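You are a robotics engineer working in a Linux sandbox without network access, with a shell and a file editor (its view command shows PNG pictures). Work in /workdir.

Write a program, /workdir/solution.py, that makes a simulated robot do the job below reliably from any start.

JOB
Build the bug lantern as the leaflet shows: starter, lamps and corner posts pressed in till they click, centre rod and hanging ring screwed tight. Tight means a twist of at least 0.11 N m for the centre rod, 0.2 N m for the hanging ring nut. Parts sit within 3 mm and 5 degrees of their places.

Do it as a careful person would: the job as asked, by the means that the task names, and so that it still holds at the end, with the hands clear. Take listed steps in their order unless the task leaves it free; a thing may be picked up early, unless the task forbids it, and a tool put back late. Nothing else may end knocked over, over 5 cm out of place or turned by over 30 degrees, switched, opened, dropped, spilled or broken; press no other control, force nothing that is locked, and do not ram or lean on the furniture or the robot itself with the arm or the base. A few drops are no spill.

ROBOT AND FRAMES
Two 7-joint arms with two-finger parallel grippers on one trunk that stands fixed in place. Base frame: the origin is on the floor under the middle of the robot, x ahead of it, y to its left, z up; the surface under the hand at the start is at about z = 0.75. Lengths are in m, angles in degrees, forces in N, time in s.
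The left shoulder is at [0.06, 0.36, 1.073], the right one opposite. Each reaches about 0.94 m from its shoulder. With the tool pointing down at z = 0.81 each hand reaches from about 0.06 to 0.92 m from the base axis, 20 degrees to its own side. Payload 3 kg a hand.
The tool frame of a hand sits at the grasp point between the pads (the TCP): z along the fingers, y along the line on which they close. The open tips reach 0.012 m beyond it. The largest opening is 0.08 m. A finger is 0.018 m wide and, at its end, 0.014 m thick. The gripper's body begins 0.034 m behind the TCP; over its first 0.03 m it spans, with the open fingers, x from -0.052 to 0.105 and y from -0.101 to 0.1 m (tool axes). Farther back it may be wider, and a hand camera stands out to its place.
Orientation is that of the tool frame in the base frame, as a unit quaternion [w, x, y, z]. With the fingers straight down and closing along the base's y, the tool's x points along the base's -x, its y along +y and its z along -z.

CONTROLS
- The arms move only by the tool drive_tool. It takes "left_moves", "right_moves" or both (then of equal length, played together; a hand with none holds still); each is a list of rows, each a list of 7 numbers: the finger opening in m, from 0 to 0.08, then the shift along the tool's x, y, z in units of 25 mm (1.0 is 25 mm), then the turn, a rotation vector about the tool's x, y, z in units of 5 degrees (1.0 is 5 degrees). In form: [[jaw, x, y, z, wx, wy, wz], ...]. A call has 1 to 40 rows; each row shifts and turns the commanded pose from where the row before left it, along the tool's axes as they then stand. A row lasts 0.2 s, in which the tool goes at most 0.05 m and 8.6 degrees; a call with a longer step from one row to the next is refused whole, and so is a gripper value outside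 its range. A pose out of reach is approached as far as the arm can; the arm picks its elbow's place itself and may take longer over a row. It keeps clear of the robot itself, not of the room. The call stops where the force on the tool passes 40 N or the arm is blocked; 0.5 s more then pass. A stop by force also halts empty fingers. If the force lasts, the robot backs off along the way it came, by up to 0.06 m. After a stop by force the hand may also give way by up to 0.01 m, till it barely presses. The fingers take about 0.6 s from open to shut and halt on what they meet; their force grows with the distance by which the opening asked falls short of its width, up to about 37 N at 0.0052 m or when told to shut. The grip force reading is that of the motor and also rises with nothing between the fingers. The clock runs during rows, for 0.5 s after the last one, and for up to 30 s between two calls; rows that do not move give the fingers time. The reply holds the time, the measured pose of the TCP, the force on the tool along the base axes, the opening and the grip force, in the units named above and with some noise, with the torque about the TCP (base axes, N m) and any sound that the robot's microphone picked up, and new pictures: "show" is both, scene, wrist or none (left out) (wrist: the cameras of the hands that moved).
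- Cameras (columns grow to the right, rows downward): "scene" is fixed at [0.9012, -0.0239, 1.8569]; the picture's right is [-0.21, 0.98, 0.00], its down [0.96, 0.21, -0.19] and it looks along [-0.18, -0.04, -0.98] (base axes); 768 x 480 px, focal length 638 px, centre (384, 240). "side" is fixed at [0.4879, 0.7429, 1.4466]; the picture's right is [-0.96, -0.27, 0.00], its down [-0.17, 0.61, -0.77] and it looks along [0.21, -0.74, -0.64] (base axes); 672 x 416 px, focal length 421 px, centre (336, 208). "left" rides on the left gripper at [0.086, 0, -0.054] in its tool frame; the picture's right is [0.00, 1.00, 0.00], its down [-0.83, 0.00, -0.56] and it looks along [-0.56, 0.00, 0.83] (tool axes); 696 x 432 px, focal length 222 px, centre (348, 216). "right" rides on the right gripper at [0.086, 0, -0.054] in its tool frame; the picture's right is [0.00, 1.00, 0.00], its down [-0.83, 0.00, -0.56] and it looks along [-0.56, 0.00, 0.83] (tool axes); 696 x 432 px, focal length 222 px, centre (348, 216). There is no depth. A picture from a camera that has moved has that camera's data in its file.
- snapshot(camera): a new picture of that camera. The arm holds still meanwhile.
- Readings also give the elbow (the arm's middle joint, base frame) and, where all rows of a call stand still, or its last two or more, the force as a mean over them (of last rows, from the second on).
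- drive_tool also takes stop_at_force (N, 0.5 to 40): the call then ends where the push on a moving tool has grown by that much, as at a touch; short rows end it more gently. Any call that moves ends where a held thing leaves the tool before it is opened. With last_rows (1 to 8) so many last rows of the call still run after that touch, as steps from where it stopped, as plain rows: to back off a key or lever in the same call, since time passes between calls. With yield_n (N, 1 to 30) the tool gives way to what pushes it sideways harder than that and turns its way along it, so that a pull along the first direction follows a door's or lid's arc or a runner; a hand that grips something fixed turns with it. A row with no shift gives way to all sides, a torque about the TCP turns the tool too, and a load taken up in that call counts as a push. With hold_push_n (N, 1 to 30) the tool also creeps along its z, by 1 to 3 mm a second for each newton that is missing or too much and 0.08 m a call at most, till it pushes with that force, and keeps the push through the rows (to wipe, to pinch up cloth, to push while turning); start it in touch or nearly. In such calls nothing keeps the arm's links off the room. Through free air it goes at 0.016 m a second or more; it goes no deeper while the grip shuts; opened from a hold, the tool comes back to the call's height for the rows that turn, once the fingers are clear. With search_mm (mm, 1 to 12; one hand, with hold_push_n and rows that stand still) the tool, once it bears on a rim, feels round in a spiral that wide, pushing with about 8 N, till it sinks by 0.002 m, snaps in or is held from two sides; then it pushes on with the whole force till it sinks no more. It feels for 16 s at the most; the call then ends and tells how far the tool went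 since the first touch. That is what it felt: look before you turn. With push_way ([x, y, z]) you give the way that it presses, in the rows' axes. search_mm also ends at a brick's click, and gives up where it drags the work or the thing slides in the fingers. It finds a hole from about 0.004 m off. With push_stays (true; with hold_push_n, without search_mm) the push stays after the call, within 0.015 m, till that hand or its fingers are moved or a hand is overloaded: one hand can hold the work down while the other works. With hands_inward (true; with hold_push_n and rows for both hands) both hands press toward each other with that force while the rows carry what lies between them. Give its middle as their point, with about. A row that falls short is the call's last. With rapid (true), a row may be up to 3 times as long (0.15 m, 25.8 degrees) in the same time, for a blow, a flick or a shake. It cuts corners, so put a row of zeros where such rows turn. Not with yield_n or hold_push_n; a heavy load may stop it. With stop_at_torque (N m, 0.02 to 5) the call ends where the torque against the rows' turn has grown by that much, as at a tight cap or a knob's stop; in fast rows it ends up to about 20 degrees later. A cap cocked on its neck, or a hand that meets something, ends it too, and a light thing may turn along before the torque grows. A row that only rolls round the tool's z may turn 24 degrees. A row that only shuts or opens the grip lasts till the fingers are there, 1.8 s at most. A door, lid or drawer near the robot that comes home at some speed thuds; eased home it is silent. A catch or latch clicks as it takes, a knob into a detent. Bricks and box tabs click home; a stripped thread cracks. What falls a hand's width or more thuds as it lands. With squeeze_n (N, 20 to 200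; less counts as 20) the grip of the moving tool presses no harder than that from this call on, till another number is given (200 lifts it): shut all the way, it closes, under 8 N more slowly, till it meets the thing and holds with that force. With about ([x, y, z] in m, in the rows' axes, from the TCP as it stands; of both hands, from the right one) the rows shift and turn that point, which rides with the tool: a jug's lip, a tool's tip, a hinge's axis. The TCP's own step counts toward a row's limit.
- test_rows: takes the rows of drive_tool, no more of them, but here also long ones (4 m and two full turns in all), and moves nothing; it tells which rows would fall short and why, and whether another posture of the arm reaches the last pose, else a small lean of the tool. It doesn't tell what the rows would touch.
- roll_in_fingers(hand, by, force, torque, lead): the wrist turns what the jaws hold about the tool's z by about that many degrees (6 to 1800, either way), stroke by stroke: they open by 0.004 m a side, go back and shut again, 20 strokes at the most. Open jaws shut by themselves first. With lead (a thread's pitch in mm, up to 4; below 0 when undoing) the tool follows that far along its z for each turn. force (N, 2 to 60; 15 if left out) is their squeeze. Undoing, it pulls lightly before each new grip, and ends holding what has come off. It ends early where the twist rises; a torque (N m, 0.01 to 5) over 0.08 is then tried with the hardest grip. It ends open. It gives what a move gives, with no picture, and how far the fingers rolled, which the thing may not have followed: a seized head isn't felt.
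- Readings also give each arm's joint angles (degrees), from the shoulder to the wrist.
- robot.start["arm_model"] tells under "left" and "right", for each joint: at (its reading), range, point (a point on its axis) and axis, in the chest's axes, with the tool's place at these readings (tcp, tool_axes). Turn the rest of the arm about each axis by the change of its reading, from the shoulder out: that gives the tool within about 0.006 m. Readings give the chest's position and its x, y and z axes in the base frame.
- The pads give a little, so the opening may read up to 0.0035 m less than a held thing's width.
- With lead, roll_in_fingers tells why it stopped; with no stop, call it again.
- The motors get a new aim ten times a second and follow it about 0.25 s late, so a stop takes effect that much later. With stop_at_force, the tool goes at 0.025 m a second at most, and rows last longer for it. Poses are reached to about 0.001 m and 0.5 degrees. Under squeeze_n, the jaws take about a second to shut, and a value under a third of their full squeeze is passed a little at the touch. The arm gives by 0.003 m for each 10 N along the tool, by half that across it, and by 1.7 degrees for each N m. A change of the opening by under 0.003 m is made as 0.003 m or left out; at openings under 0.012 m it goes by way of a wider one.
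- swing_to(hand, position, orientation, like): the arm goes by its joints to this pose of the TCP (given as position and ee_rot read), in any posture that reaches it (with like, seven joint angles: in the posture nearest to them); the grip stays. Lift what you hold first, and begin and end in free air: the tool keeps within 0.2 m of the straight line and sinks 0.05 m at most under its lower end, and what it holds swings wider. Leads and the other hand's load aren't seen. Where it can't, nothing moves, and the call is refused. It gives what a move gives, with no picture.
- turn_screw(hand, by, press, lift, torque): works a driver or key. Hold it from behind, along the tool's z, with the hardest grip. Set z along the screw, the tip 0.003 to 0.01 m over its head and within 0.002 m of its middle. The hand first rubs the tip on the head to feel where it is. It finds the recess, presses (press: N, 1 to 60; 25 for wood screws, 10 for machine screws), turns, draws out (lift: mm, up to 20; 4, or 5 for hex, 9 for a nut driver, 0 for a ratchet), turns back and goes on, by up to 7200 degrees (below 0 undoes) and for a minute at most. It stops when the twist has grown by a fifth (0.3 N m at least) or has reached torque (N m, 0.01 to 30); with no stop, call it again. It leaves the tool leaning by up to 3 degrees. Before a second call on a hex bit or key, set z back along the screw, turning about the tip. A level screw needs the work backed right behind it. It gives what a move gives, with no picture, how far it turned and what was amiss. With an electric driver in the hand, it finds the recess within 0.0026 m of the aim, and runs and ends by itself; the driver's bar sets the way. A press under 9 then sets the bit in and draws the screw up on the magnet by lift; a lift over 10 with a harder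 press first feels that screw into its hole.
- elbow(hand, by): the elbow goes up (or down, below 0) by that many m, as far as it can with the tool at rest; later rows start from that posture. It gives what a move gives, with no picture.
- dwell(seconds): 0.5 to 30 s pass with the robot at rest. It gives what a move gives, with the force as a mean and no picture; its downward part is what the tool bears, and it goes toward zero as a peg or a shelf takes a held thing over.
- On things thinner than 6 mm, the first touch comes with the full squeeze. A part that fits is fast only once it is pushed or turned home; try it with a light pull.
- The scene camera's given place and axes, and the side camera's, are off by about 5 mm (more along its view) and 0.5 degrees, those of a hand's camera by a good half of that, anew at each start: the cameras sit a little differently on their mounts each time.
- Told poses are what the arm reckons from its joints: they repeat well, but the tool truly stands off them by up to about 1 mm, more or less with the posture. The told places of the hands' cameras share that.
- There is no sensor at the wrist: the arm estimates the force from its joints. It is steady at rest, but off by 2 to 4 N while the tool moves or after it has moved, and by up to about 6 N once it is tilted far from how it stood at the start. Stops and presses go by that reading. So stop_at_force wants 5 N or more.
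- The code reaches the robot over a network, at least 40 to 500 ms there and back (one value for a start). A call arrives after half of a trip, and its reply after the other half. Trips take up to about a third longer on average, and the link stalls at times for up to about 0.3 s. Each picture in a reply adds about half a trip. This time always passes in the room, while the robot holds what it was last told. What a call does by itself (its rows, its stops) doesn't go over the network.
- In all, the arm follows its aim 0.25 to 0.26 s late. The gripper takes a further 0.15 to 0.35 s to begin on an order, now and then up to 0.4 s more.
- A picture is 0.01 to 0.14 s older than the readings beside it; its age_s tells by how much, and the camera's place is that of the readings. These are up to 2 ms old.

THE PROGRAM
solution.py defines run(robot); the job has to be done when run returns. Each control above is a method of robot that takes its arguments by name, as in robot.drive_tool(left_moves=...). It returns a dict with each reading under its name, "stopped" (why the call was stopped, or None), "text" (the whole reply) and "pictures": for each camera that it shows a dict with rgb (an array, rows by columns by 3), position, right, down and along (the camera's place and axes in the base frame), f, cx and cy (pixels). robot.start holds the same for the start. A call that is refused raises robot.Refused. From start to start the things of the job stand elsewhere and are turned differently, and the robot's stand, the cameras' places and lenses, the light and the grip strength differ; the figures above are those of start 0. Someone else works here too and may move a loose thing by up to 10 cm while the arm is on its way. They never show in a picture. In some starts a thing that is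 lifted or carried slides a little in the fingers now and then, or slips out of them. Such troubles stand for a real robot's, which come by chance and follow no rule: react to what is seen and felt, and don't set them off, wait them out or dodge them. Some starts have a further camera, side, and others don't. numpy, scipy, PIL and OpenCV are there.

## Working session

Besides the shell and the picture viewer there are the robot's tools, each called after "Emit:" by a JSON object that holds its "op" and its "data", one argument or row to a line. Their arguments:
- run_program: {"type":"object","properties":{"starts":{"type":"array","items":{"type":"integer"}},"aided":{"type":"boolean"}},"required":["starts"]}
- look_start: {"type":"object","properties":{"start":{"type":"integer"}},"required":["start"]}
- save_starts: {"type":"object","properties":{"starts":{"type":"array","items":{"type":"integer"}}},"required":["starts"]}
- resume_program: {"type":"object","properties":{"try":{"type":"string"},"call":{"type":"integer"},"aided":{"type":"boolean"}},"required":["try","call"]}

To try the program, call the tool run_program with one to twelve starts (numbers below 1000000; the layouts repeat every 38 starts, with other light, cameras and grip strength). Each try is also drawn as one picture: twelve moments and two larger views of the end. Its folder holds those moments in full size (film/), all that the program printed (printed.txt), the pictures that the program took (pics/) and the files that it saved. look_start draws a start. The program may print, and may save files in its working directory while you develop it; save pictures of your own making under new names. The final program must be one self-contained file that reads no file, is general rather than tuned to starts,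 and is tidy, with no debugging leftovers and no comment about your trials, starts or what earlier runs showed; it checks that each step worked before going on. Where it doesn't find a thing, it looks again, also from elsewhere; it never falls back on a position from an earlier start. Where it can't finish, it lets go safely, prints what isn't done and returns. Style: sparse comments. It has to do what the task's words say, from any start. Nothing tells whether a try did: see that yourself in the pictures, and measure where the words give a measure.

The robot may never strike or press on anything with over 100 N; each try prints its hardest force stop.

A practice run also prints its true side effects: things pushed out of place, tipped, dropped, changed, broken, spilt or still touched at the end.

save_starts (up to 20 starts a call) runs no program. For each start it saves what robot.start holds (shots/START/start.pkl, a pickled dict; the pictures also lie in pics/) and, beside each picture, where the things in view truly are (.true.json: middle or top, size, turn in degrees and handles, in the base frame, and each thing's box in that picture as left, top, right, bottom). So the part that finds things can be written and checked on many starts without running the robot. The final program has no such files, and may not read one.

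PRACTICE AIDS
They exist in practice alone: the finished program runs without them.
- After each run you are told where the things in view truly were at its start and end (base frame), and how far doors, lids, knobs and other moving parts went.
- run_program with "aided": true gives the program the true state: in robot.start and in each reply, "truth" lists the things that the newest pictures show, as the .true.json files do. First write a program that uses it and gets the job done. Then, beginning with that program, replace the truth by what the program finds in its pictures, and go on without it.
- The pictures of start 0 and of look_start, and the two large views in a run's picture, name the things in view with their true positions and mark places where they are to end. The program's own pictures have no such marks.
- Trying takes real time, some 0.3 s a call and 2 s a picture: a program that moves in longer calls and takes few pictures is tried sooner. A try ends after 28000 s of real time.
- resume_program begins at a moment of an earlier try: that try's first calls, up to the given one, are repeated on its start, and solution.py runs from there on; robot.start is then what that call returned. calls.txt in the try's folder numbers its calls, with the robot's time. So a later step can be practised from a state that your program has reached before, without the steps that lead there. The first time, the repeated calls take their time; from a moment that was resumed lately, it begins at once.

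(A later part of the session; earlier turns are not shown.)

View /workdir/runs/028_start1025/film.png

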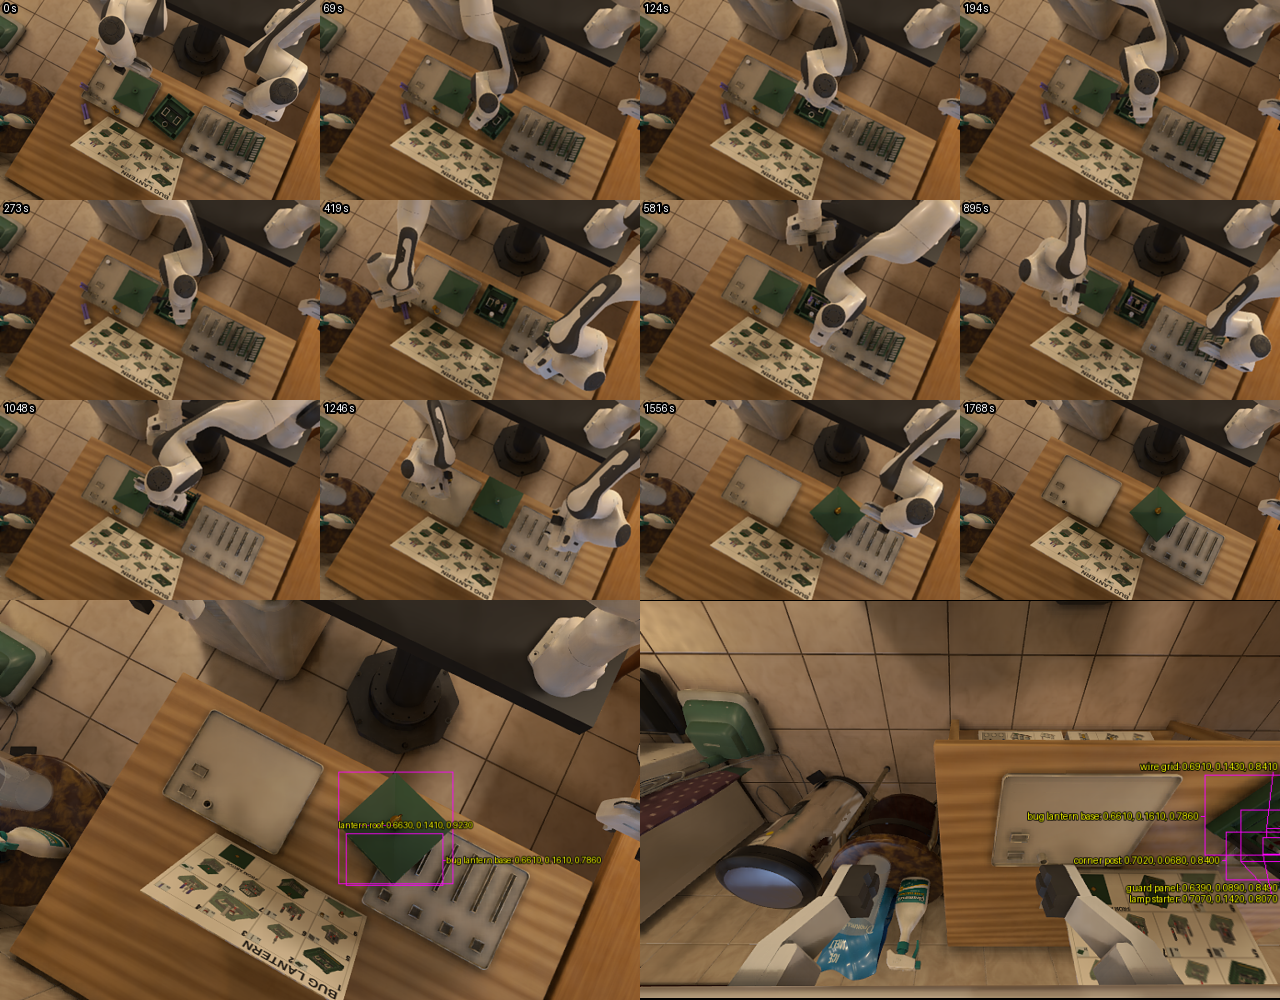

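```bash
cd /workdir && ls runs/028_start1025 | head; cat tmp/ev.sh; echo; cat tmp/sm.sh; echo; tmp/sm.sh 028 | cut -c1-200 | head -60
```

```text
calls.txt
film
film.png
log.txt
pics
printed.txt
solution.py
views.pkl
#!/bin/bash
# ev.sh RUNDIR t0 t1 [width]
awk -v a=$2 -v b=$3 '$2>=a && $2<=b' /workdir/runs/$1/log.txt | grep 'PICK\|LAY\|HAND OVER\|SETBACK\|LET FALL\|DONE\|BACK\|GAVE\|DRAGGED\|seek\|JUMP\|bad grip\|felt' | cut -c7-12,17- | sed 's/  */ /g; s/drag None //; s/skew 0 //; s/\[ /[/g; s/-0\. /0 /g; s/\. / /g; s/\.\]/]/g' | cut -c1-${4:-170}

#!/bin/bash
for d in /workdir/runs/$1_start*; do echo "== $(basename $d)"; awk '/LET FALL/{on=1} on' $d/log.txt | grep -E "LET FALL|TRUTH|PICK (wire|guard).*SCOOP|HAND OVER|SETBACK|GAVE UP|DONE (wire|guard)|BACK |pinched|CRASH" | sed -E 's/^ *[0-9]+ +([0-9]+) +[0-9]+ +/\1 /; s/spot\([^)]*\) //; s/ along.*drag None//; s/ along.*drag/ drag/; s/(lean [0-9]+) .*/\1/; s/guard |wire //g; s/SETBACK: (the )?/!/; s/cost /c/; s/SCOOP open /o/; s/jaws missed the \w+/missed/; s/lies otherwise than it seemed to/otherwise/; s/there is no way to take the \w+/noway/; s/PICK \w+ //; s/left at/L/; s/right at/R/; s/LET FALL/\n FALL/; s/(HAND OVER).*/\1/; s/0\.([0-9]+)/\1/g; s/\. / /g; s/[][(),]//g; s/  +/ /g; s/ None//; s/GAVE UP.*/GAVE UP/; s/[0-9]+ TRUTH//; s/(pinched [0-9]*\.?[0-9]).*/\1/' | tr '\n' ';' | sed 's/; FALL/\n FALL/g'; echo; done

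== 028_start1024

== 028_start1025

== 028_start1026

== 028_start1027

== 028_start1028

== 028_start1029

== 028_start1030

== 028_start1031

== 028_start1032

== 028_start1033

== 028_start1034

== 028_start1035
```

```bash
cd /workdir && tmp/ev.sh 028_start1025 1240 1770 170 | head -120
```

```text
 1262 seek hanging ring 1.25 [653.6 -216.5 753.8] z[3 1 100] yaw 118.2 
 1262 PICK hanging ring right spot(0,45,w4.4) at [0 0 45] along [0 0 -100] x [0 100 -0] cost 4.7 lean 0 [14 35 0 113 0 33 -14]
 1288 DONE hanging ring
 1293 PICK hanging ring right spot(0,45,w4.4) at [0 0 45] along [0 0 -100] x [0 -100 0] cost 2.3 lean 0 [34 36 0 80 0 64 -145]
 1301 seek base 0.93 [656.8 47.2 750.4] z[-1 0 100] yaw 179.8 
 1301 SETBACK: the base had moved
 1307 PICK hanging ring right spot(0,45,w4.4) at [0 0 45] along [0 0 -100] x [0 100 0] cost 5.4 lean 0 [34 36 0 80 0 64 -55]
 1312 seek base 1.14 [656.9 47.1 750.7] z[-1 0 100] yaw 89.8 
 1320 bad grip 16.4 16.6
 1331 seek base 0.83 [655.1 47.9 750.3] z[0 0 100] yaw 179.6 
 1331 seek base 0.84 [655 47.8 750.3] z[0 0 100] yaw 179.7 
 1357 seek hanging ring 0.78 [655.3 48.9 935.8] z[3 -1 100] yaw -90.4 
 1357 seek hanging ring 0.77 [655.5 48.9 935.8] z[2 -1 100] yaw -90.5 
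 1357 seek hanging ring 0.77 [655.5 48.9 935.8] z[2 -1 100] yaw -90.5 
 1357 SETBACK: the jaws missed the hanging ring
 1390 PICK hanging ring left spot(0,45,w4.4) at [0 0 45] along [0 0 -100] x [0 -100 -0] cost 4.7 lean 0 [28 26 0 95 0 58 27]
 1417 seek base 0.05 [486.5 -65.1 752 ] z[0 0 100] yaw -154.5 
 1432 seek base 0.06 [697.3 0 752.5] z[1 -1 100] yaw 91.3 
 1432 seek base 0.07 [784.4 -36 751.9] z[0 0 100] yaw -97.4 
 1432 seek base 0.06 [738.7 -49.1 750.5] z[1 0 100] yaw -60.5 
 1455 seek base 0.14 [974 -518.6 752 ] z[0 0 100] yaw 126.2 
 1455 seek base 0.15 [982.7 -500.6 752.4] z[0 0 100] yaw 41.6 
 1455 seek base 0.16 [968.4 -486.7 751.7] z[0 0 100] yaw 44.4 
 1481 seek base 0.17 [990.5 -564.8 750.7] z[0 0 100] yaw 52.3 
 1481 seek base 0.16 [988.2 -541.9 753.4] z[0 0 100] yaw 128.2 
 1481 seek base 0.18 [989 -551.7 751.8] z[0 0 100] yaw 36.3 
 1481 SETBACK: the base is nowhere to be seen
 1502 SETBACK: the left hand stopped in row 15 (left hand): the held thing left the tool; the commanded pose is now the measured one
 1525 seek hanging ring 0.18 [533.3 0.3 765.3] z[-1 100 6] yaw -179.4 
 1525 seek hanging ring 0.24 [531.4 -9.6 771.2] z[1 -97 24] yaw 0.0 
 1525 seek hanging ring 0.24 [531.5 4.5 767.8] z[0 -97 25] yaw -0.2 
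 1582 seek hanging ring 0.25 [816.5 607.5 779.9] z[-98 -16 12] yaw 77.2 
 1582 seek hanging ring 0.28 [810.6 602.6 783.3] z[-91 36 -22] yaw 79.0 
 1582 seek hanging ring 0.21 [598.3 638.4 767.6] z[42 -77 47] yaw 52.1 
 1637 seek hanging ring 0.44 [794.7 646.5 758.7] z[-91 -37 20] yaw -72.4 
 1637 seek hanging ring 0.48 [904.7 633.9 761.3] z[-97 18 -13] yaw -87.8 
 1637 seek hanging ring 0.37 [786 648 758.5] z[-98 -17 0] yaw 99.8 
 1637 SETBACK: the hanging ring is nowhere to be seen
 1692 seek hanging ring 0.35 [763 637.7 767.9] z[97 -20 -11] yaw 75.1 
 1692 seek hanging ring 0.38 [797.6 646.3 759.1] z[97 -24 5] yaw 88.9 
 1692 seek hanging ring 0.36 [840 621.8 766.7] z[84 48 -26] yaw -91.5 
 1744 seek hanging ring 0.31 [895.4 632 756.3] z[-100 8 -2] yaw -93.6 
 1744 seek hanging ring 0.22 [755.8 644.6 761.4] z[-97 -20 9] yaw -78.6 
 1744 seek hanging ring 0.31 [821.6 647.7 757.6] z[-97 -20 10] yaw -78.5 
 1744 SETBACK: the hanging ring is nowhere to be seen
 1744 GAVE UP the hanging ring is nowhere to be seen
```

```bash
cd /workdir && awk '$2>=1286 && $2<=1420' runs/028_start1025/log.txt | cut -c1-210 | head -120
```

```text
 3827  1287  145     #679 r drive 1  [654.5  47.6 980. ] q [ 20  37  20  81 -13  63  42] F [1.8, -0.2, 2.1] T [0.08, 0.27, 0.01] gap 10.3/0  {'right_mean force': [2.0, 0.03, 2.33]}
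 3829  1288  145     #680 r drive 3  [ 654.7   47.2 1024.4] q [ 20  35  20  78 -12  69  41] F [-0.5, -0.5, 1.1] T [0.07, 0.06, -0.02] gap 10.3/0  {'right_mean force': [-0.57, -0.44, 1.68]}
 3830  1288  145   view 168 right
 3831  1288  145   view 169 left
 3831  1288  145   showing hanging ring 1.08 
 3831  1288  145 DONE hanging ring
 3839  1293  145     #683 l drive 18  [ 499.7  525.2 1039.4] q [-13 -11  -8 136  -2  55 -19] F [0.8, -0.8, 0.0] T [0.14, 0.14, -0.02] gap 80.0/0  
 3839  1293  145 PICK hanging ring right spot(0,45,w4.4) at [ 0.  0. 45.] along [  -0.    0. -100.] x [  -0. -100.    0.] skew 0 drag None cost 2.3 lean 0 [  34.   36.    0.   80.    0.   64. -145.]
 3850  1301  145     #684 r drive 34  [ 656.8   46.  1035.6] q [   2   43   47   74  -31   76 -131] F [1.0, -0.5, 1.5] T [0.06, 0.24, 0.07] gap 80.0/0  {'right_mean force': [0.84, -0.57, 1.56]}
 3851  1301  145   view 170 right
 3852  1301  146   refit base 0.70 [656.4  47.8 750.4] z[  0   0 100] yaw 90.3 
 3853  1301  148   seek base 0.93 [656.8  47.2 750.4] z[ -1   0 100] yaw 179.8 
 3854  1301  148   refit base 0.81 [655.6  47.6 750.3] z[  0   0 100] yaw 179.6 
 3854  1301  148 SETBACK: the base had moved
 3860  1305  148     #686 l drive 2  [ 499.9  525.1 1039.3] q [-13 -11  -8 136  -2  55 -19] F [0.5, -0.6, 0.7] T [0.02, 0.14, 0.01] gap 80.0/0  {'left_mean force': [0.48, -0.62, 0.75]}
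 3862  1306  148     #687 r drive 2  [ 656.8   46.  1035.7] q [   2   43   47   74  -31   76 -131] F [0.9, -0.4, 1.5] T [0.06, 0.24, 0.07] gap 80.0/0  {'right_mean force': [0.9, -0.46, 1.5]}
 3864  1307  148     #688 l drive 3  [ 499.9  525.2 1039.3] q [-13 -11  -8 136  -2  55 -19] F [0.5, -0.6, 0.7] T [0.01, 0.14, 0.0] gap 80.0/0  
 3864  1307  148 PICK hanging ring right spot(0,45,w4.4) at [ 0.  0. 45.] along [   0.   -0. -100.] x [  0. 100.   0.] skew 0 drag None cost 5.4 lean 0 [ 34.  36.   0.  80.   0.  64. -55.]
 3871  1312  148     #689 r drive 19  [ 656.1   47.  1037. ] q [ 11  38  34  75 -21  73 -45] F [-1.0, 0.7, 0.4] T [-0.06, 0.03, 0.0] gap 80.0/0  {'right_mean force': [-1.08, -0.07, 0.01]}
 3872  1312  148   view 171 right
 3872  1312  148   refit base 1.15 [655.6  47.7 750.1] z[  0   0 100] yaw 179.8 
 3872  1312  148   showing hanging ring 0.56 
 3873  1312  150   seek base 1.14 [656.9  47.1 750.7] z[ -1   0 100] yaw 89.8 
 3876  1312  150     #691 test every row is in reach
 3877  1316  150     #692 r drive 1  [ 656.1   47.  1037.1] q [ 11  38  34  75 -21  73 -45] F [-1.1, 0.8, 0.4] T [-0.06, 0.03, 0.0] gap 16.5/0  {'right_mean force': [-1.01, 0.78, 0.39]}
 3878  1316  150     #693 r drive 1  [ 655.4   48.1 1025.9] q [ 11  38  34  76 -21  72 -45] F [-1.0, 0.5, 3.0] T [-0.04, 0.06, 0.07] gap 16.5/0  
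 3882  1319  150     #694 r drive 1 {'stop_at_force': 8} [656.1  47.7 993.6] q [ 11  40  33  78 -22  68 -44] F [0.1, 0.1, 2.0] T [-0.03, 0.11, 0.02] gap 16.5/0 stopped in row 1 (right hand): the force on the to
 3886  1320  150     #695 r drive 1 {'stop_at_force': 8} [656.6  48.1 993.3] q [ 11  40  33  78 -22  68 -44] F [1.6, -0.8, 2.0] T [0.02, 0.27, 0.0] gap 16.6/0 stopped in row 1 (right hand): the force on the too
 3886  1320  150 bad grip 16.4 16.6
 3888  1321  150     #696 r drive 1  [655.7  47.8 993.6] q [ 11  40  33  78 -22  68 -44] F [1.6, 0.5, 2.6] T [-0.08, 0.21, -0.01] gap 16.6/0  {'right_mean force': [1.75, 0.13, 2.39]}
 3892  1323  150     #697 r drive 4  [ 655.6   47.4 1048.3] q [ 11  38  33  73 -20  75 -45] F [0.0, -0.8, 0.9] T [-0.03, 0.2, -0.13] gap 16.5/0  {'right_mean force': [-0.28, -0.46, 1.2]}
 3903  1328  150     #698 r drive 20  [615.6 -22.1 989.8] q [ 14  23  19 101  -9  58  37] F [-1.3, 0.5, 1.1] T [-0.1, 0.04, -0.02] gap 80.0/0  {'right_mean force': [-1.05, 0.39, 1.31]}
 3904  1328  150   view 172 right
 3908  1331  150     #700 r drive 7  [637.4  79.6 990.3] q [ 24  38  19  77 -12  67  44] F [0.5, -0.7, 1.4] T [0.03, 0.2, -0.06] gap 80.0/0  {'right_mean force': [0.22, -0.72, 1.19]}
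 3909  1331  150   view 173 right
 3911  1331  152   seek base 0.83 [655.1  47.9 750.3] z[  0   0 100] yaw 179.6 
 3913  1331  154   seek base 0.84 [655.   47.8 750.3] z[  0   0 100] yaw 179.7 
 3913  1331  155   refit base 0.82 [655.1  47.4 750.3] z[  0   0 100] yaw 179.6 
 3925  1338  155     #702 r drive 6  [ 656.1   46.5 1020.5] q [ 21  35  18  77 -11  69  40] F [-1.4, 0.5, 1.5] T [-0.06, 0.01, 0.05] gap 80.0/0  {'right_mean force': [-1.36, 0.38, 1.53]}
 3925  1338  155   view 174 right
 3926  1338  155   showing hanging ring 0.43 
 3930  1340  155     #704 r drive 7  [615.8 -24.1 990.1] q [ 13  23  21 101 -10  58  37] F [-1.0, -0.7, 1.2] T [0.11, -0.03, 0.03] gap 80.0/0  {'right_mean force': [-0.59, -0.33, 1.05]}
 3931  1340  155   view 175 right
 3933  1343  155     #706 r drive 8  [637.1  79.5 990.1] q [ 23  38  20  78 -13  67  44] F [-2.5, -1.1, 0.6] T [0.13, -0.21, 0.05] gap 80.0/0  {'right_mean force': [-1.53, -0.65, 0.93]}
 3934  1343  155   view 176 right
 3941  1348  155     #708 r drive 21  [636.   66.2 990.6] q [ 11  39  34  80 -23  68 -42] F [0.1, 0.5, 1.2] T [-0.08, 0.16, -0.04] gap 80.0/0  {'right_mean force': [-0.05, 0.4, 0.98]}
 3942  1348  155   view 177 right
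 3953  1357  155     #710 r drive 38  [635.9  26.4 991. ] q [ 50  31 -20  88  11  62 118] F [-0.6, 0.7, 1.9] T [-0.08, 0.03, 0.1] gap 80.0/0  {'right_mean force': [-0.58, 0.97, 1.4]}
 3954  1357  155   view 178 right
 3966  1357  166   seek hanging ring 0.78 [655.3  48.9 935.8] z[  3  -1 100] yaw -90.4 
 3976  1357  176   seek hanging ring 0.77 [655.5  48.9 935.8] z[  2  -1 100] yaw -90.5 
 3987  1357  187   seek hanging ring 0.77 [655.5  48.9 935.8] z[  2  -1 100] yaw -90.5 
 3987  1357  187   refit hanging ring 0.89 [655.4  48.9 935.8] z[  3  -1 100] yaw -90.5 
 3987  1357  187 SETBACK: the jaws missed the hanging ring
 4016  1388  187     #712 l drive 2  [ 499.7  525.2 1040.3] q [-13 -11  -8 136  -2  55 -19] F [-0.2, -1.5, -0.2] T [0.09, 0.0, -0.04] gap 80.0/0  {'left_mean force': [-0.24, -1.47, -0.19]}
 4018  1390  187     #713 r drive 2  [635.8  26.4 991. ] q [ 50  31 -20  88  11  62 118] F [-0.6, 0.5, 1.9] T [-0.08, 0.03, 0.1] gap 80.0/0  {'right_mean force': [-0.66, 0.51, 1.89]}
 4020  1390  189 PICK hanging ring left spot(0,45,w4.4) at [-0.  0. 45.] along [  -0.   -0. -100.] x [  -0. -100.   -0.] skew 0 drag None cost 4.7 lean 0 [28. 26. -0. 95. -0. 58. 27.]
 4032  1397  189     #714 r drive 21  [ 501.3 -475.5 1039.4] q [ 18 -16 -32 138 -10  56  -7] F [-0.5, -0.9, -0.1] T [0.04, 0.13, -0.03] gap 80.0/0  
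 4037  1401  189     #715 l drive 19  [ 655.8   48.8 1035.5] q [16 24 13 92 -6 65 31] F [0.7, -1.3, 1.1] T [0.05, 0.34, 0.05] gap 80.0/0  {'left_mean force': [0.57, -1.22, 0.95]}
 4038  1401  189   view 179 left
 4038  1401  190   refit hanging ring 0.99 [657.1  47.6 936.2] z[  0   0 100] yaw -92.2 
 4039  1401  190     #717 test every row is in reach
 4042  1404  190     #718 l drive 1  [ 655.7   48.8 1035.6] q [16 24 13 92 -6 65 31] F [0.6, -1.3, 1.1] T [0.05, 0.33, 0.05] gap 16.6/0  {'left_mean force': [0.64, -1.26, 1.09]}
 4044  1404  190     #719 l drive 1  [ 657.3   47.6 1026. ] q [16 25 14 92 -6 64 29] F [0.3, -0.9, 0.6] T [-0.01, 0.17, 0.1] gap 16.6/0  
 4048  1407  190     #720 l drive 1 {'stop_at_force': 8} [657.1  47.3 980.9] q [17 27 13 95 -7 59 30] F [0.6, -0.5, -0.4] T [-0.18, 0.02, 0.18] gap 16.6/0  
 4053  1408  190     #721 l drive 1  [657.2  47.6 981.1] q [17 27 13 95 -7 59 30] F [1.1, 0.3, 0.3] T [-0.08, 0.07, 0.22] gap 4.3/43  {'left_mean force': [0.89, -0.13, 0.08]}
 4053  1408  190 PLACE hanging ring left [  0.   0. 186.] early 0 cost 3.6 lean 0 room 12.0 [28. 26. -0. 95. -0. 58. 57.]
 4070  1412  190     #722 l drive 10  [ 655.9   46.9 1005.4] q [20 25  9 94 -4 61 60] F [-0.2, -0.4, -19.0] T [-0.08, 0.04, -0.07] gap 4.2/43  {'left_mean force': [-0.18, -0.71, -19.41]}
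 4100  1417  190     #723 r drive 24  [ 734.3 -169.6  950.4] q [  15   38   -9   82   37   71 -118] F [0.0, -1.1, -0.4] T [0.03, -0.07, -0.08] gap 80.0/0  {'right_mean force': [-0.07, -0.89, -0.3]}
 4101  1417  190   view 180 left
 4103  1417  190   view 181 right
 4104  1417  190   refit base 0.26 [656.5  48.  750. ] z[  0   0 100] yaw -179.2 
 4105  1417  191   seek base 0.05 [486.5 -65.1 752. ] z[  0   0 100] yaw -154.5 
```

```bash
cd /workdir && cat src/f_job.py
```

```text
# ---------------------------------------------------------------- the job

STEPS = {'centre rod': 1, 'starter': 1, 'lamp': 2, 'wire grid': 2, 'corner post': 4, 'guard panel': 4, 'roof': 1,
         'hanging ring': 1}
AREA, TRAY_AREA, LEAFLET_AREA = (560, 1000, -600, 640), (620, 860, -500, 600), (880, 1150, -300, 400)
LOOKOUTS = ((650, 280), (800, 330), (730, 90))

# How far a part may have slid in the fingers, along and round the tool's axes: hardly, a little, a lot.
SLIDES = ([1.2, 0.4, 1.2, 0.6, 1.2, 0.6], [4, 0.7, 6, 1, 7, 1], [6, 2, 8, 6, 14, 8])


def around(pose):
    x, y = pose[:2, 3]
    return x - 150, x + 150, y - 150, y + 150


class Job(Planner):
    def __init__(self, robot):
        names = ['base', 'rack', 'tray', 'leaflet'] + [name for name, count in STEPS.items() for _ in range(count)]
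        super().__init__([Hand(robot, 'left'), Hand(robot, 'right')], [Thing(KINDS[name]) for name in names])
        self.robot, self.wholes, self.shaken = robot, {}, False
        for (holder, name), slots in SLOTS.items():
            for part, slot in zip(self.all(name), slots):
                part.holder, part.place = getattr(self, holder), slot

    def all(self, name):
        return [part for part in self.parts if part.kind.name == name]

    # ------------------------------------------------------------ seeing

    def whole(self, thing):
        """The thing's kind, with whatever stands in it as part of its shape."""
        contents = [(part.kind.shape, part.place) for part in self.parts if part.holder is thing]
        key = [place.tobytes() for _, place in contents]
        if contents and self.wholes.get(thing, (None,))[0] != key:
            self.wholes[thing] = key, replace(thing.kind, shape=joined([(thing.kind.shape, UP)] + contents))
        return self.wholes[thing][1] if contents else thing.kind.fallen if thing.fallen else thing.kind

    def look(self, hand):
        view = hand.look()
        view.blockers += self.other(hand).bodies()
        log_view(self, hand, view)  # dev
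        return view

    def refit(self, thing, views):
        """Corrects the pose of a resting thing from the pictures. Returns how well it shows there."""
        pose, credit = track(self.whole(thing), thing.pose, views, self.bodies(thing))
        if thing is self.rack and credit < GOOD:  # the plates may lean in their slots
            bare = track(thing.kind, thing.pose, views, [body for body in self.bodies() if body[0] is not RACK])
            pose, credit = max(bare, (pose, credit), key=lambda found: found[1])
        log_fit(self, thing, pose, credit)  # dev
        if credit > CREDIT:
            thing.put(self.grounded(thing, pose, 4, 3) if thing.fallen else pose)
        return credit

    def refit_trays(self, thing, views):
        """Corrects the poses of the trays that a loose thing lies in or beside."""
        for tray in (self.rack, self.tray):
            if thing in self.parts and thing.holder is None and apart(tray.pose, thing.pose)[0] < 260:
                credit = self.refit(tray, views)
                if credit < GOOD:
                    self.seek(tray, views, around(tray.pose), max(CREDIT, credit + 0.08), 1)

    def showing(self, part, views):
        """How well a part shows in its seat or slot."""
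        plays = [(1.2, 1.2, 0.8)] + [(3, 1.2, 3)] * (part.holder is self.rack and part.kind.plate)
        others = self.bodies(part)
        credit = max(settle(part.kind, part.pose, [view], others, *play)[1] for view in views for play in plays)
        note('  showing', part.kind.name, '%.2f' % credit, versus(part.kind, part.pose))  # dev
        return credit

    @staticmethod
    def right_way_up(thing, pose):
        """Both ends of some parts look the same. The top is the upper end, or else the one that toppled away."""
        was = thing.pose if thing.known else pose
        toppled = (apply(pose, thing.kind.shape.middle) - was[:3, 3]) * [1, 1, 0] * (abs(was[2, 2]) > 0.7)
        thing.tumbled |= bool(abs(pose[2, 2]) < 0.7)
        upward = was[:3, 2] + toppled / 100
        return max((pose @ S for S in thing.kind.turns), key=lambda T: round(T[:3, 2] @ upward, 1))

    def seek(self, thing, views, region=AREA, least=CREDIT, tries=3):
        """Searches the pictures for a thing that shows better than `least`. Returns whether it was found."""
        kind, others = self.whole(thing), self.bodies(thing)
        rivals = [self.rack, self.tray] if thing in (self.rack, self.tray) else self.all(kind.name)
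        taken, best = [t.pose for t in rivals if t is not thing and t.known], (None, least)
        holders = (self.base, self.rack, self.tray) if thing.fallen else ()
        homes = [(holder, seat) for holder in holders for seat in self.vacancies(kind, holder)]
        hints = [holder.pose @ seat for holder, seat in homes] + ([thing.pose] if thing.fallen and thing.known else [])
        hints = [T for T in hints if region[2] < T[1, 3] < region[3]]
        for _ in range(tries):
            pose, credit = search(kind, views, region, others, taken, hints)
            if pose is not None and thing is self.base:
                A, B = sorted((pose @ S for S in HALVES), key=lambda T: thing.known and apart(T, thing.pose)[1])
                about_turn = contrast(kind.shape, A, B, views, others) < -0.25 * thing.known
                pose, credit = settle(kind, B if about_turn else A, views, others, 1)
            log_fit(self, thing, pose, credit, 'seek')  # dev
            best = (pose, credit) if credit > best[1] else best
            if best[1] > (SURE if kind.plate else GOOD + 0.05):
                break
        if best[0] is None:
            return False
        pose = self.right_way_up(thing, best[0])
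        thing.put(pose if thing.fallen else self.grounded(thing, pose))
        self.refit(thing, views)
        for holder, slot in homes:
            if holder is not self.base and alike(kind, thing.pose, holder.pose @ slot, 7, 16):
                thing.holder, thing.place, thing.fallen = holder, slot, False
        return True

    def look_from(self, hand, x, y, height=240, way=-X):
        shoulder = hand.arm.points[0][:2]
        reach = np.array([x, y]) - shoulder
        hand.jaw = hand.jaw if hand.part else 80
        self.travel(hand, pointing([*(shoulder + reach * min(1, 725 / np.linalg.norm(reach))), TABLE + height], way, 0))
        return self.look(hand)

    def look_round(self, offset=0.0):
        views = []
        for hand in self.hands:
            if not hand.part:
                views += [self.look_from(hand, x + offset, self.middle + hand.side * (y + offset)) for x, y in LOOKOUTS]
                self.park(hand)
        return views

    def survey(self):
        first = [View(self.robot.start['pictures'][hand.name], hand.camera, hand.gap) for hand in self.hands]
        for view in first:
            calibrate([view])
        if self.seek(self.base, first, tries=1):
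            self.middle = self.base.pose[1, 3]
        views = self.look_round() + first
        if not self.seek(self.base, views):
            self.require(self.base)
        for hand in self.hands:
            calibrate([view for view in views if view.source is hand.camera], self.base.pose)
        self.refit(self.base, views)
        log_mounts(self)  # dev
        roof, = self.all('roof')
        self.seek(roof, views)
        for thing in (self.rack, self.tray):
            if not self.seek(thing, views, TRAY_AREA):
                self.require(thing)
        self.middle = (self.rack.pose[1, 3] + self.tray.pose[1, 3]) / 2
        self.seek(self.leaflet, views, LEAFLET_AREA)
        loose = [roof] + self.all('lamp') + self.all('starter') + self.all('hanging ring')
        for part in [part for part in loose if not self.seek(part, views, least=GOOD)]:
            if not self.find(part, GOOD):
                self.seek(part, views)

    def tune(self, hand):
        """Calibrates the hand's camera on the base, seen from all round."""
        x, y = self.base.pose[:2, 3]
        views = [self.look_from(hand, x, y, height, way) for way, height in ((-X, 190), (Y, 120), (X, 190), (-Y, 120))
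                 if hand.arm.solve(pointing([x, y, TABLE + height], way, 0)[None])[1][0] < 1]
        self.confirm(self.base, views[-1:])
        calibrate(views, self.base.pose)
        log_mounts(self)  # dev
        self.park(hand)

    def look_about(self, hand, thing):
        x, y = thing.pose[:2, 3]
        stands = [(-40, -70, -X), (30, 70, -X), (-20, 20, hand.side * Y), (-20, -20, -hand.side * Y)]
        return [self.look_from(hand, x + dx, y + dy, 240, way) for dx, dy, way in stands[:4 if thing.fallen else 2]]

    def find(self, thing, least=CREDIT):
        """Looks for a thing round its last place, and then all over the table. Returns whether it was found."""
        if thing.known:
            hand = min(self.hands, key=lambda h: (bool(h.part), h.side * (self.middle - thing.pose[1, 3])))
            views, enough = self.look_about(hand, thing), max(least, GOOD - 0.1)
            self.refit_trays(thing, views)
            if self.seek(thing, views, around(thing.pose), enough):
                return True
            if thing not in self.parts and self.refit(thing, views) > enough:
                return True
        return any(self.seek(thing, self.look_round(offset), AREA, least) for offset in (-30, 30))

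    def require(self, thing):
        if not self.find(thing):
            thing.place = None if thing in self.parts else thing.place
            raise Impasse(f'the {thing.kind.name} is nowhere to be seen')

    def look_again(self, part):
        """Finds a part afresh. One that stood in a slot or seat is taken to be there unless it shows elsewhere."""
        holder, place, part.fallen = part.holder, part.place, part.holder is None and part in self.parts
        self.require(holder or part)
        x, y = part.pose[:2, 3]
        if holder and self.showing(part, [self.look_from(self.hands[int(y < self.middle)], x, y, 270)]) < GOOD:
            part.fallen = True
            if not self.find(part, GOOD) or alike(part.kind, part.pose, holder.pose @ place, 7, 10):
                part.holder, part.place, part.fallen = holder, place, False

    def confirm(self, thing, views):
        """Makes sure that a thing is still where it was seen, and finds it if it is not."""
        outer = thing.holder or thing
        before, credit = outer.pose, self.refit(outer, views)
        if credit < GOOD or (thing is not outer and self.showing(thing, views) < GOOD):
            least = max(credit + 0.05, GOOD - 0.1 if outer in self.parts else CREDIT)
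            if not self.seek(outer, views, around(before), least, 1) and credit < outer.least:
                self.require(outer)
                outer.least *= 0.85 if alike(outer.kind, before, outer.pose, 3, 3) else 1
                raise Setback(f'the {outer.kind.name} was not where it had been')
        if not alike(outer.kind, before, outer.pose, 15, 15):
            raise Setback(f'the {outer.kind.name} had moved')

    def sight(self, hand, views):
        """Measures how the part lies in the fingers."""
        part, best = hand.part, (0.15, hand.part.pose, 0)
        shape, others = part.kind.shape, self.bodies(part)
        for k, sigma in enumerate(SLIDES):
            if k < 2 or best[0] < 0.45:
                pose, quality, _ = fit(shape, hand.pose @ hand.taken, views, others, sigma, hand.pose)
                log_sight(self, hand, k, pose, quality)  # dev
                best = max(best, (quality - 0.05 * k, pose, k), key=lambda f: f[0])
        slide = untwist(inv(hand.pose) @ best[1] @ inv(hand.taken))
        slide[1::2] *= 0.35 if part.kind.plate and best[2] < 2 else 1  # the pads keep a plate in their plane
        part.place = twist(slide) @ hand.taken
        hand.taken = part.place if best[2] else hand.taken
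        hand.grip = replace(hand.grip, tool=inv(part.place))

    def register(self, view, thing):
        """Corrects the view's own pose so that it shows the thing where the other hand's camera saw it."""
        seen, credit = settle(self.whole(thing), thing.pose, [view], self.bodies(thing), 1.5, 0.5)
        note('  watcher', untwist(inv(thing.pose) @ seen), round(credit, 2))  # dev
        if credit > CREDIT:
            view.tool = thing.pose @ inv(seen) @ view.tool

    def measure(self, hand, watcher, holder):
        """Measures the held part and its future holder against each other."""
        own, *side = (self.look(h) for h in (hand, watcher) if h)
        if hand.part.kind.shape is ROOF:  # it hides the lantern from its own hand's camera
            self.sight(hand, [own])
            for view in side:
                self.register(view, hand.part)
                self.confirm(holder, [view])
        else:
            self.confirm(holder, [own])
            for view in side:
                self.register(view, holder)
            self.sight(hand, [own] + side)

    # ------------------------------------------------------------ moving

    def travel(self, hand, goal):
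        path = self.route(hand, goal)
        for blocker in (self.other(hand), hand, self.other(hand)):
            if path is None:
                self.park(blocker)
                path = self.route(hand, goal)
        if path is None:
            self.failed.append((hand, goal))
            raise Setback(f'the {hand.name} hand has no free way')
        hand.move(*path, still=2)
        if apart(hand.pose, goal)[0] > 6:
            hand.swing(goal)

    def park(self, hand):
        path = self.route(hand, pointing([500, self.middle / 2 + hand.side * 500, TABLE + 290], -X, 0), 0.0)
        if path:
            hand.move(*path)

    def watcher(self, worker, goals):
        """Brings the other hand's camera to where it sees the lantern from the side. Returns that hand, or None."""
        hand, centre = self.other(worker), self.base.pose[:3, 3]
        ways = [apply(turn(Z, -hand.side * angle), -X) for angle in (60, 85, 35, 110)]
        stands = [pointing(centre + r * way + 200 * Z, way, 30) for r in (230, 290) for way in ways]
        work, crosswise = worker.arm.solve(np.array(goals), worker.joints)[0], unit(goals[0][:2, 1])

        def drawback(stand):
            offset = (stand[:3, 3] - centre)[:2]
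            away = apart(stand, hand.pose)[0] > 25
            return 0.5 / (abs(unit(offset) @ crosswise) + 0.2) + np.linalg.norm(offset) / 200 + 0.3 * away

        for stand in sorted(stands, key=drawback):
            joints, miss = hand.arm.solve(stand[None])
            if miss[0] < 1 and self.arm_room(worker, goals, work, (stand, joints[0])) > 35:
                if apart(stand, hand.pose)[0] < 25:
                    return hand
                path = self.route(hand, stand)
                if path:
                    hand.jaw = 80
                    hand.move(*path, still=2)
                    return hand
        self.park(hand)
        return None
< truncated lines 287-351 >
...lse goal)

    def hand_over(self, giver, grip, pose):
        taker, part, back = self.other(giver), giver.part, shift(0, 0, -90)
        note('HAND OVER', part.kind.name, giver.name, grip_text(grip), brief(pose))  # dev
        self.travel(giver, pose @ giver.grip.tool)
        self.sight(giver, [self.look(giver)])
        taker.jaw, path = 80, self.route(taker, part.pose @ grip.tool @ back, 15)
        self.failed.append((taker, pose @ grip.tool))
        if path is None:
            raise Setback(f'the {taker.name} hand has no free way')
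        taker.move(*path, still=2)
        self.sight(giver, [self.look(giver), self.look(taker)])
        goal = part.pose @ grip.tool
        if not apart_on(part.kind, giver.grip, grip):
            raise Setback(f'the {part.kind.name} has shifted in the fingers')
        taker.open(grip.opening)
        taker.move(goal @ shift(0, 0, -35))
        if taker.move(goal, stop_at_force=10) or not self.shut_on(taker, grip):
            taker.open(grip.opening)
            taker.move(goal @ back)
            raise Setback(f'the {taker.name} hand missed the {part.kind.name}')
        self.failed.pop()
        self.take(taker, part, grip, goal)
        taker.source, giver.part = giver.source, None
        giver.open(giver.grip.opening)
        giver.move(giver.pose @ back)
        self.park(giver)

    def drag(self, hand, part, grip):
        goal = grip.at(part.pose)
        stages, rack = dragged(goal, grip.drag), self.rack.pose
        hand.open(grip.opening)
        hand.move(above(goal, 45 if grip.path else 20))
        if not grip.path:
            hand.lower(goal, 12, 0)
            pressing = above(hand.pose, -BEARING)
            hand.move(pressing, *[T @ pressing for T in stages], stride=5)
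            hand.move(shift(-30 * unit(hand.pose[:2, 2]), 70) @ hand.pose)
        elif hand.lower(goal, 0, 2.5, 8) < 2.5:
            hand.move(part.pose @ grip.path[-1], stop_at_force=12)
            hand.move(shift(-4 * unit(np.array(grip.drag))) @ hand.pose)
            hand.lift(70)
        else:
            hand.lift(70)
            self.failed.append((hand, goal))
        part.put(stages[-1] @ part.pose)
        note('DRAGGED', np.round(grip.drag), versus(part.kind, part.pose))  # dev
        self.require(part)
        if apart(rack, self.rack.pose)[0] > 20:
            raise Impasse(f'the rack slides along with the {part.kind.name}')

    def let_go(self, hand, holder=None):
        hand.part.put(hand.part.pose, holder)
        hand.part = None
        hand.open(hand.grip.release)

    def lay_down(self, hand):
        """Moves the held part to a resting place from which it is easier to take."""
        part = hand.part
        hand.lift(max(0, 30 + self.floor(part, hand.source) - self.floor(part, part.pose)))
        self.sight(hand, [self.look(hand)])
        pose = self.laying(hand)
        if pose is None:
            self.failed.clear()
            raise Setback(f'there is no place to lay the {part.kind.name}')
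        goal = pose @ hand.grip.tool
        note('LAY', part.kind.name, brief(pose))  # dev
        self.travel(hand, above(goal, 25))
        self.sight(hand, [self.look(hand)])
        goal = pose @ hand.grip.tool
        hand.move(above(goal, 12))
        hand.lower(goal, 0, 3)
        self.let_go(hand)
        part.put(self.grounded(part, pose, 100, 30))
        hand.open(hand.grip.opening)
        hand.lift(60)
        self.require(part)

    # ------------------------------------------------------------ fitting

    def line_up(self, hand, watcher, placing):
        """Brings the held part just over its seat. Returns the tool's pose for letting go."""
        part = hand.part
        for _ in range(3):
            self.measure(hand, watcher, placing.holder)
            goal = above(placing.holder.pose @ placing.seat, placing.early) @ inv(part.place)
            if not self.placings(hand, part, [hand.grip], placing.holder, [placing.seat])[0]:
                raise Setback(f'the {part.kind.name} has shifted in the fingers')
            sideways, angle = np.linalg.norm((goal - hand.pose)[:2, 3]), apart(goal, hand.pose)[1]
            note('  line up', (goal - hand.pose)[:3, 3], round(angle, 1))  # dev
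            over = above(goal, part.kind.depth + 8 - placing.early)
            hand.move(over, still=2)
            if max(apart(over, hand.pose)) > 3:
                self.failed.append((hand, goal))
                raise Setback(f'the seat of the {part.kind.name} is out of reach')
            if sideways < 2.5 and angle < 2:
                break
        return goal

    @staticmethod
    def enter(hand, goal, placing, fastening):
        """Lowers the held part into its seat and makes it fast there. Returns whether that worked."""
        part, clicks, idle = hand.part, hand.clicks, hand.force
        beyond, slack = 0 if placing.early else 3, 5 if fastening == 'press' else min(2.7, 0.55 * part.kind.depth)
        short = hand.lower(goal, beyond, slack)
        note('  lowered', round(short, 1))  # dev
        if short > slack and hand.clicks == clicks:
            hand.feel()
            short = hand.lower(above(hand.pose, (goal - hand.pose)[2, 3]), beyond, slack)
            note('  felt', round(short, 1), (hand.pose - goal)[:2, 3])  # dev
        if short > slack:
            return False
        if fastening == 'press':
            hand.press(clicks, idle)
            note('  pressed', hand.clicks - clicks)  # dev
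            return hand.clicks > clicks or hand.tug()
        if fastening == 'screw':
            hand.move(*[spun(above(hand.pose, -1), part.pose[:3, 3], Z, -a) for a in np.linspace(0, FIRST_TURN, 13)])
        return True

    def turn_over(self, hand):
        """Takes the held part's other end to be its foot."""
        hand.part.place = hand.taken = hand.part.place @ hand.part.kind.turns[-1]
        hand.grip = replace(hand.grip, tool=inv(hand.taken))
        self.failed.clear()

    def insert(self, hand, placing):
        part, kind, holder = hand.part, hand.part.kind, placing.holder
        fastening = kind.fastening if holder is self.base else 'loose'
        end = placing.seat @ turn(Z, -FIRST_TURN * (fastening == 'screw'))
        goals = [holder.pose @ seat @ inv(part.place) for seat in (placing.seat, end)]
        log_placing(self, hand, placing)  # dev
        self.travel(hand, above(goals[0], kind.depth + 20))
        watcher = self.watcher(hand, goals) if holder is self.base else None
        for _ in range(3):
            goal = self.line_up(hand, watcher, placing)
            if self.enter(hand, goal, placing, fastening):
                break
            hand.lift(max(8, (goal - hand.pose)[2, 3] + kind.depth + 8))
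        else:
            self.failed.append((hand, goal))
            if kind.shape is POST and part.tumbled:
                self.turn_over(hand)
            raise Setback(f'the {kind.name} does not go in')
        self.let_go(hand, holder)
        part.place, part.turned, part.twists = end, FIRST_TURN, ()
        hand.lift(45)
        if self.showing(part, [self.look(h) for h in (hand, watcher) if h]) < CREDIT:
            self.look_again(part)
        part.done = part.holder is self.base and fastening != 'screw'
        note('DONE' if part.holder is self.base else 'BACK', kind.name)  # dev

    def centre_on(self, hand, part):
        """Looks at the lantern from the opposite side as well, so that the camera's errors cancel out."""
        first = self.base.pose
        hand.roll(STROKE)
        self.confirm(part, [self.look(hand)])
        hand.roll(-STROKE)
        note('  two sides', (first - self.base.pose)[:3, 3])  # dev
        self.base.put(shift((first - self.base.pose)[:3, 3] / 2) @ self.base.pose)

    def run_down(self, hand, part, span):
        """Turns the held part stroke by stroke until it is nearly home. A short stroke is made only once."""
        while True:
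            angle = min(span, FREE_RUN - part.turned)
            part.turned += angle
            hand.roll(angle)
            if part.turned >= FREE_RUN or span < STROKE:
                return
            part.put(part.pose, self.base)
            hand.open(16 if part.kind.shape is ROD else 44)
            hand.drive([np.r_[0, 0, PITCH * STROKE / 360, 0, 0, 0]])
            hand.roll(-STROKE)
            hand.open(0)
            part.put(part.pose, hand)

    @staticmethod
    def snug(hand, part, span):
        """Turns the held part on in small steps. The twist is what the torque drops by as the jaws open."""
        for _ in range(int(span / NUDGE)):
            hand.open(0)
            part.turned += NUDGE
            hand.move(spun(hand.pose, hand.pose[:3, 3], Z, -NUDGE), still=2)
            held = hand.torque[2]
            hand.open(hand.grip.release)
            part.twists += (held - hand.torque[2],)
            note('  TWIST', part.turned, round(part.twists[-1], 2), dev_turns())  # dev
            if part.tight:
                part.done = True
                return

    def tighten(self, part):
        """Screws a started part on. The rod's tip is too thin for the last turn, so that is done at its hub."""
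        running, (top, hub, *_) = part.turned < FREE_RUN, part.kind.spots
        if running:
            spot, leans, spans = top, [0], [STROKE, FIRST_TURN]
        elif part.kind.shape is ROD:
            spot, leans, spans = hub, [45, -45, 52, -52], [3 * NUDGE]
        else:
            spot, leans, spans = top, [0], [6 * NUDGE]
        hand, grip, span = self.wrench(part, spot, leans, spans)
        self.park(self.other(hand))
        self.approach(hand, part, grip)
        if span == STROKE:
            self.centre_on(hand, part)
        self.seize(hand, part, grip)
        try:
            (self.run_down if running else self.snug)(hand, part, span)
        finally:
            self.let_go(hand, self.base)
            sunk = min(THREAD, PITCH * part.turned / 360)
            part.place = above(part.kind.seats[0], -sunk) @ turn(Z, yaw_of(part.place))
            hand.lift(45)

    def draw_in_base(self):
        """Moves the base to the near end of the gap between the trays, where both hands reach all of it."""
        middle = (self.rack.pose[:3, 3] + self.tray.pose[:3, 3]) / 2
        pose = self.base.pose
        goal = shift(middle[0] - 55, middle[1], pose[2, 3]) @ turn(Z, 90 * round(yaw_of(pose) / 90))
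        hands = self.hands if np.linalg.norm((goal - pose)[:2, 3]) > 20 else ()
        ways = [(hand, g) for hand in hands for g in self.picks(hand, self.base)]
        if not ways:
            return
        hand, grip = min(ways, key=lambda way: way[1].cost)
        self.approach(hand, self.base, grip)
        self.seize(hand, self.base, grip)
        end = goal @ inv(self.base.place)
        try:
            hand.lift(4)
            hand.move(shift((hand.pose - end)[0, 3], 0, 3) @ end, above(end, 3), stride=12, still=2)
            hand.lower(end, 2, 2)
        finally:
            self.let_go(hand)
            self.base.put(self.grounded(self.base, self.base.pose))
            hand.lift(60)
        self.confirm(self.base, [self.look(hand)])

    def put_in(self, hand, holder):
        """Sets the held part into the base or the rack. Returns whether there was a way to."""
        placing, = self.placings(hand, hand.part, [hand.grip], holder)
        if placing:
            self.insert(hand, placing)
        return bool(placing)

    def carry_on(self, hand):
        """Fits the held part, or moves it on to where it is easier to take."""
        if not self.put_in(hand, self.base):
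            kind = hand.part.kind
            meeting = (kind.long or standing(kind, hand.grip, 7) is None) and self.meeting(hand)
            if meeting:
                self.hand_over(hand, *meeting)
            elif not self.put_in(hand, self.rack):
                self.lay_down(hand)

    def advance(self, name):
        """Takes the next step toward fitting the parts of this name."""
        parts = [part for part in self.all(name) if not part.done]
        for hand in self.hands:
            if hand.part:
                return self.carry_on(hand)
        if parts[0].holder is self.base:
            return self.tighten(parts[0])
        if not any(part.known for part in parts):
            self.require(parts[0])
        way = self.choose_pick([part for part in parts if part.known])
        if way is None:
            self.failed.clear()
            for part in [part for part in parts if part.holder is None] or parts[:1]:
                self.look_again(part)
            raise Setback(f'there is no way to take the {name}')
        part, hand, grip = way
        self.approach(hand, part, grip)
        (self.drag if grip.drag else self.seize)(hand, part, grip)

    def take_stock(self):
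        """After a setback: looks for what has left the fingers."""
        for hand in self.hands:
            hand.drive([], 2)
            part = hand.part
            if part and hand.gap < 1.2:
                part.put(part.pose)
                hand.part, part.fallen = None, True
                hand.open(30)
                self.require(part)

    def persist(self, step, done=lambda: True, setbacks=14):
        for _ in range(40):
            try:
                if self.shaken:
                    self.take_stock()
                    self.shaken = False
                step()
                if done():
                    return
            except (Setback, self.robot.Refused) as setback:
                note(f'SETBACK: {setback}')  # dev
                self.shaken, setbacks = True, setbacks - (4 if isinstance(setback, Impasse) else 1)
                if setbacks <= 0:
                    raise
        raise Setback('a step does not come to an end')

    def build(self):
        self.persist(self.survey, setbacks=6)
        self.persist(self.draw_in_base)
        for hand in self.hands:
            self.persist(lambda: self.tune(hand))
        for name, count in STEPS.items():
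            self.persist(self.draw_in_base)
            for left in reversed(range(count)):
                self.persist(lambda: self.advance(name), lambda: sum(not part.done for part in self.all(name)) <= left)

    def withdraw(self):
        for hand in self.hands:
            with contextlib.suppress(Setback, self.robot.Refused):
                if hand.part and not self.put_in(hand, self.rack):
                    self.lay_down(hand)
            with contextlib.suppress(Setback, self.robot.Refused):
                if hand.part:
                    hand.lower(above(hand.pose, TABLE + 15 - hand.pose[2, 3]), 0, 3)
                    self.let_go(hand)
                self.park(hand)


def run(robot):
    job = Job(robot)
    try:
        job.build()
    except (Setback, robot.Refused) as setback:
        undone = [part.kind.name for part in job.parts if not part.done]
        print(f'Stopped: {setback}. Not fitted: {", ".join(undone)}.')
    job.withdraw()
```

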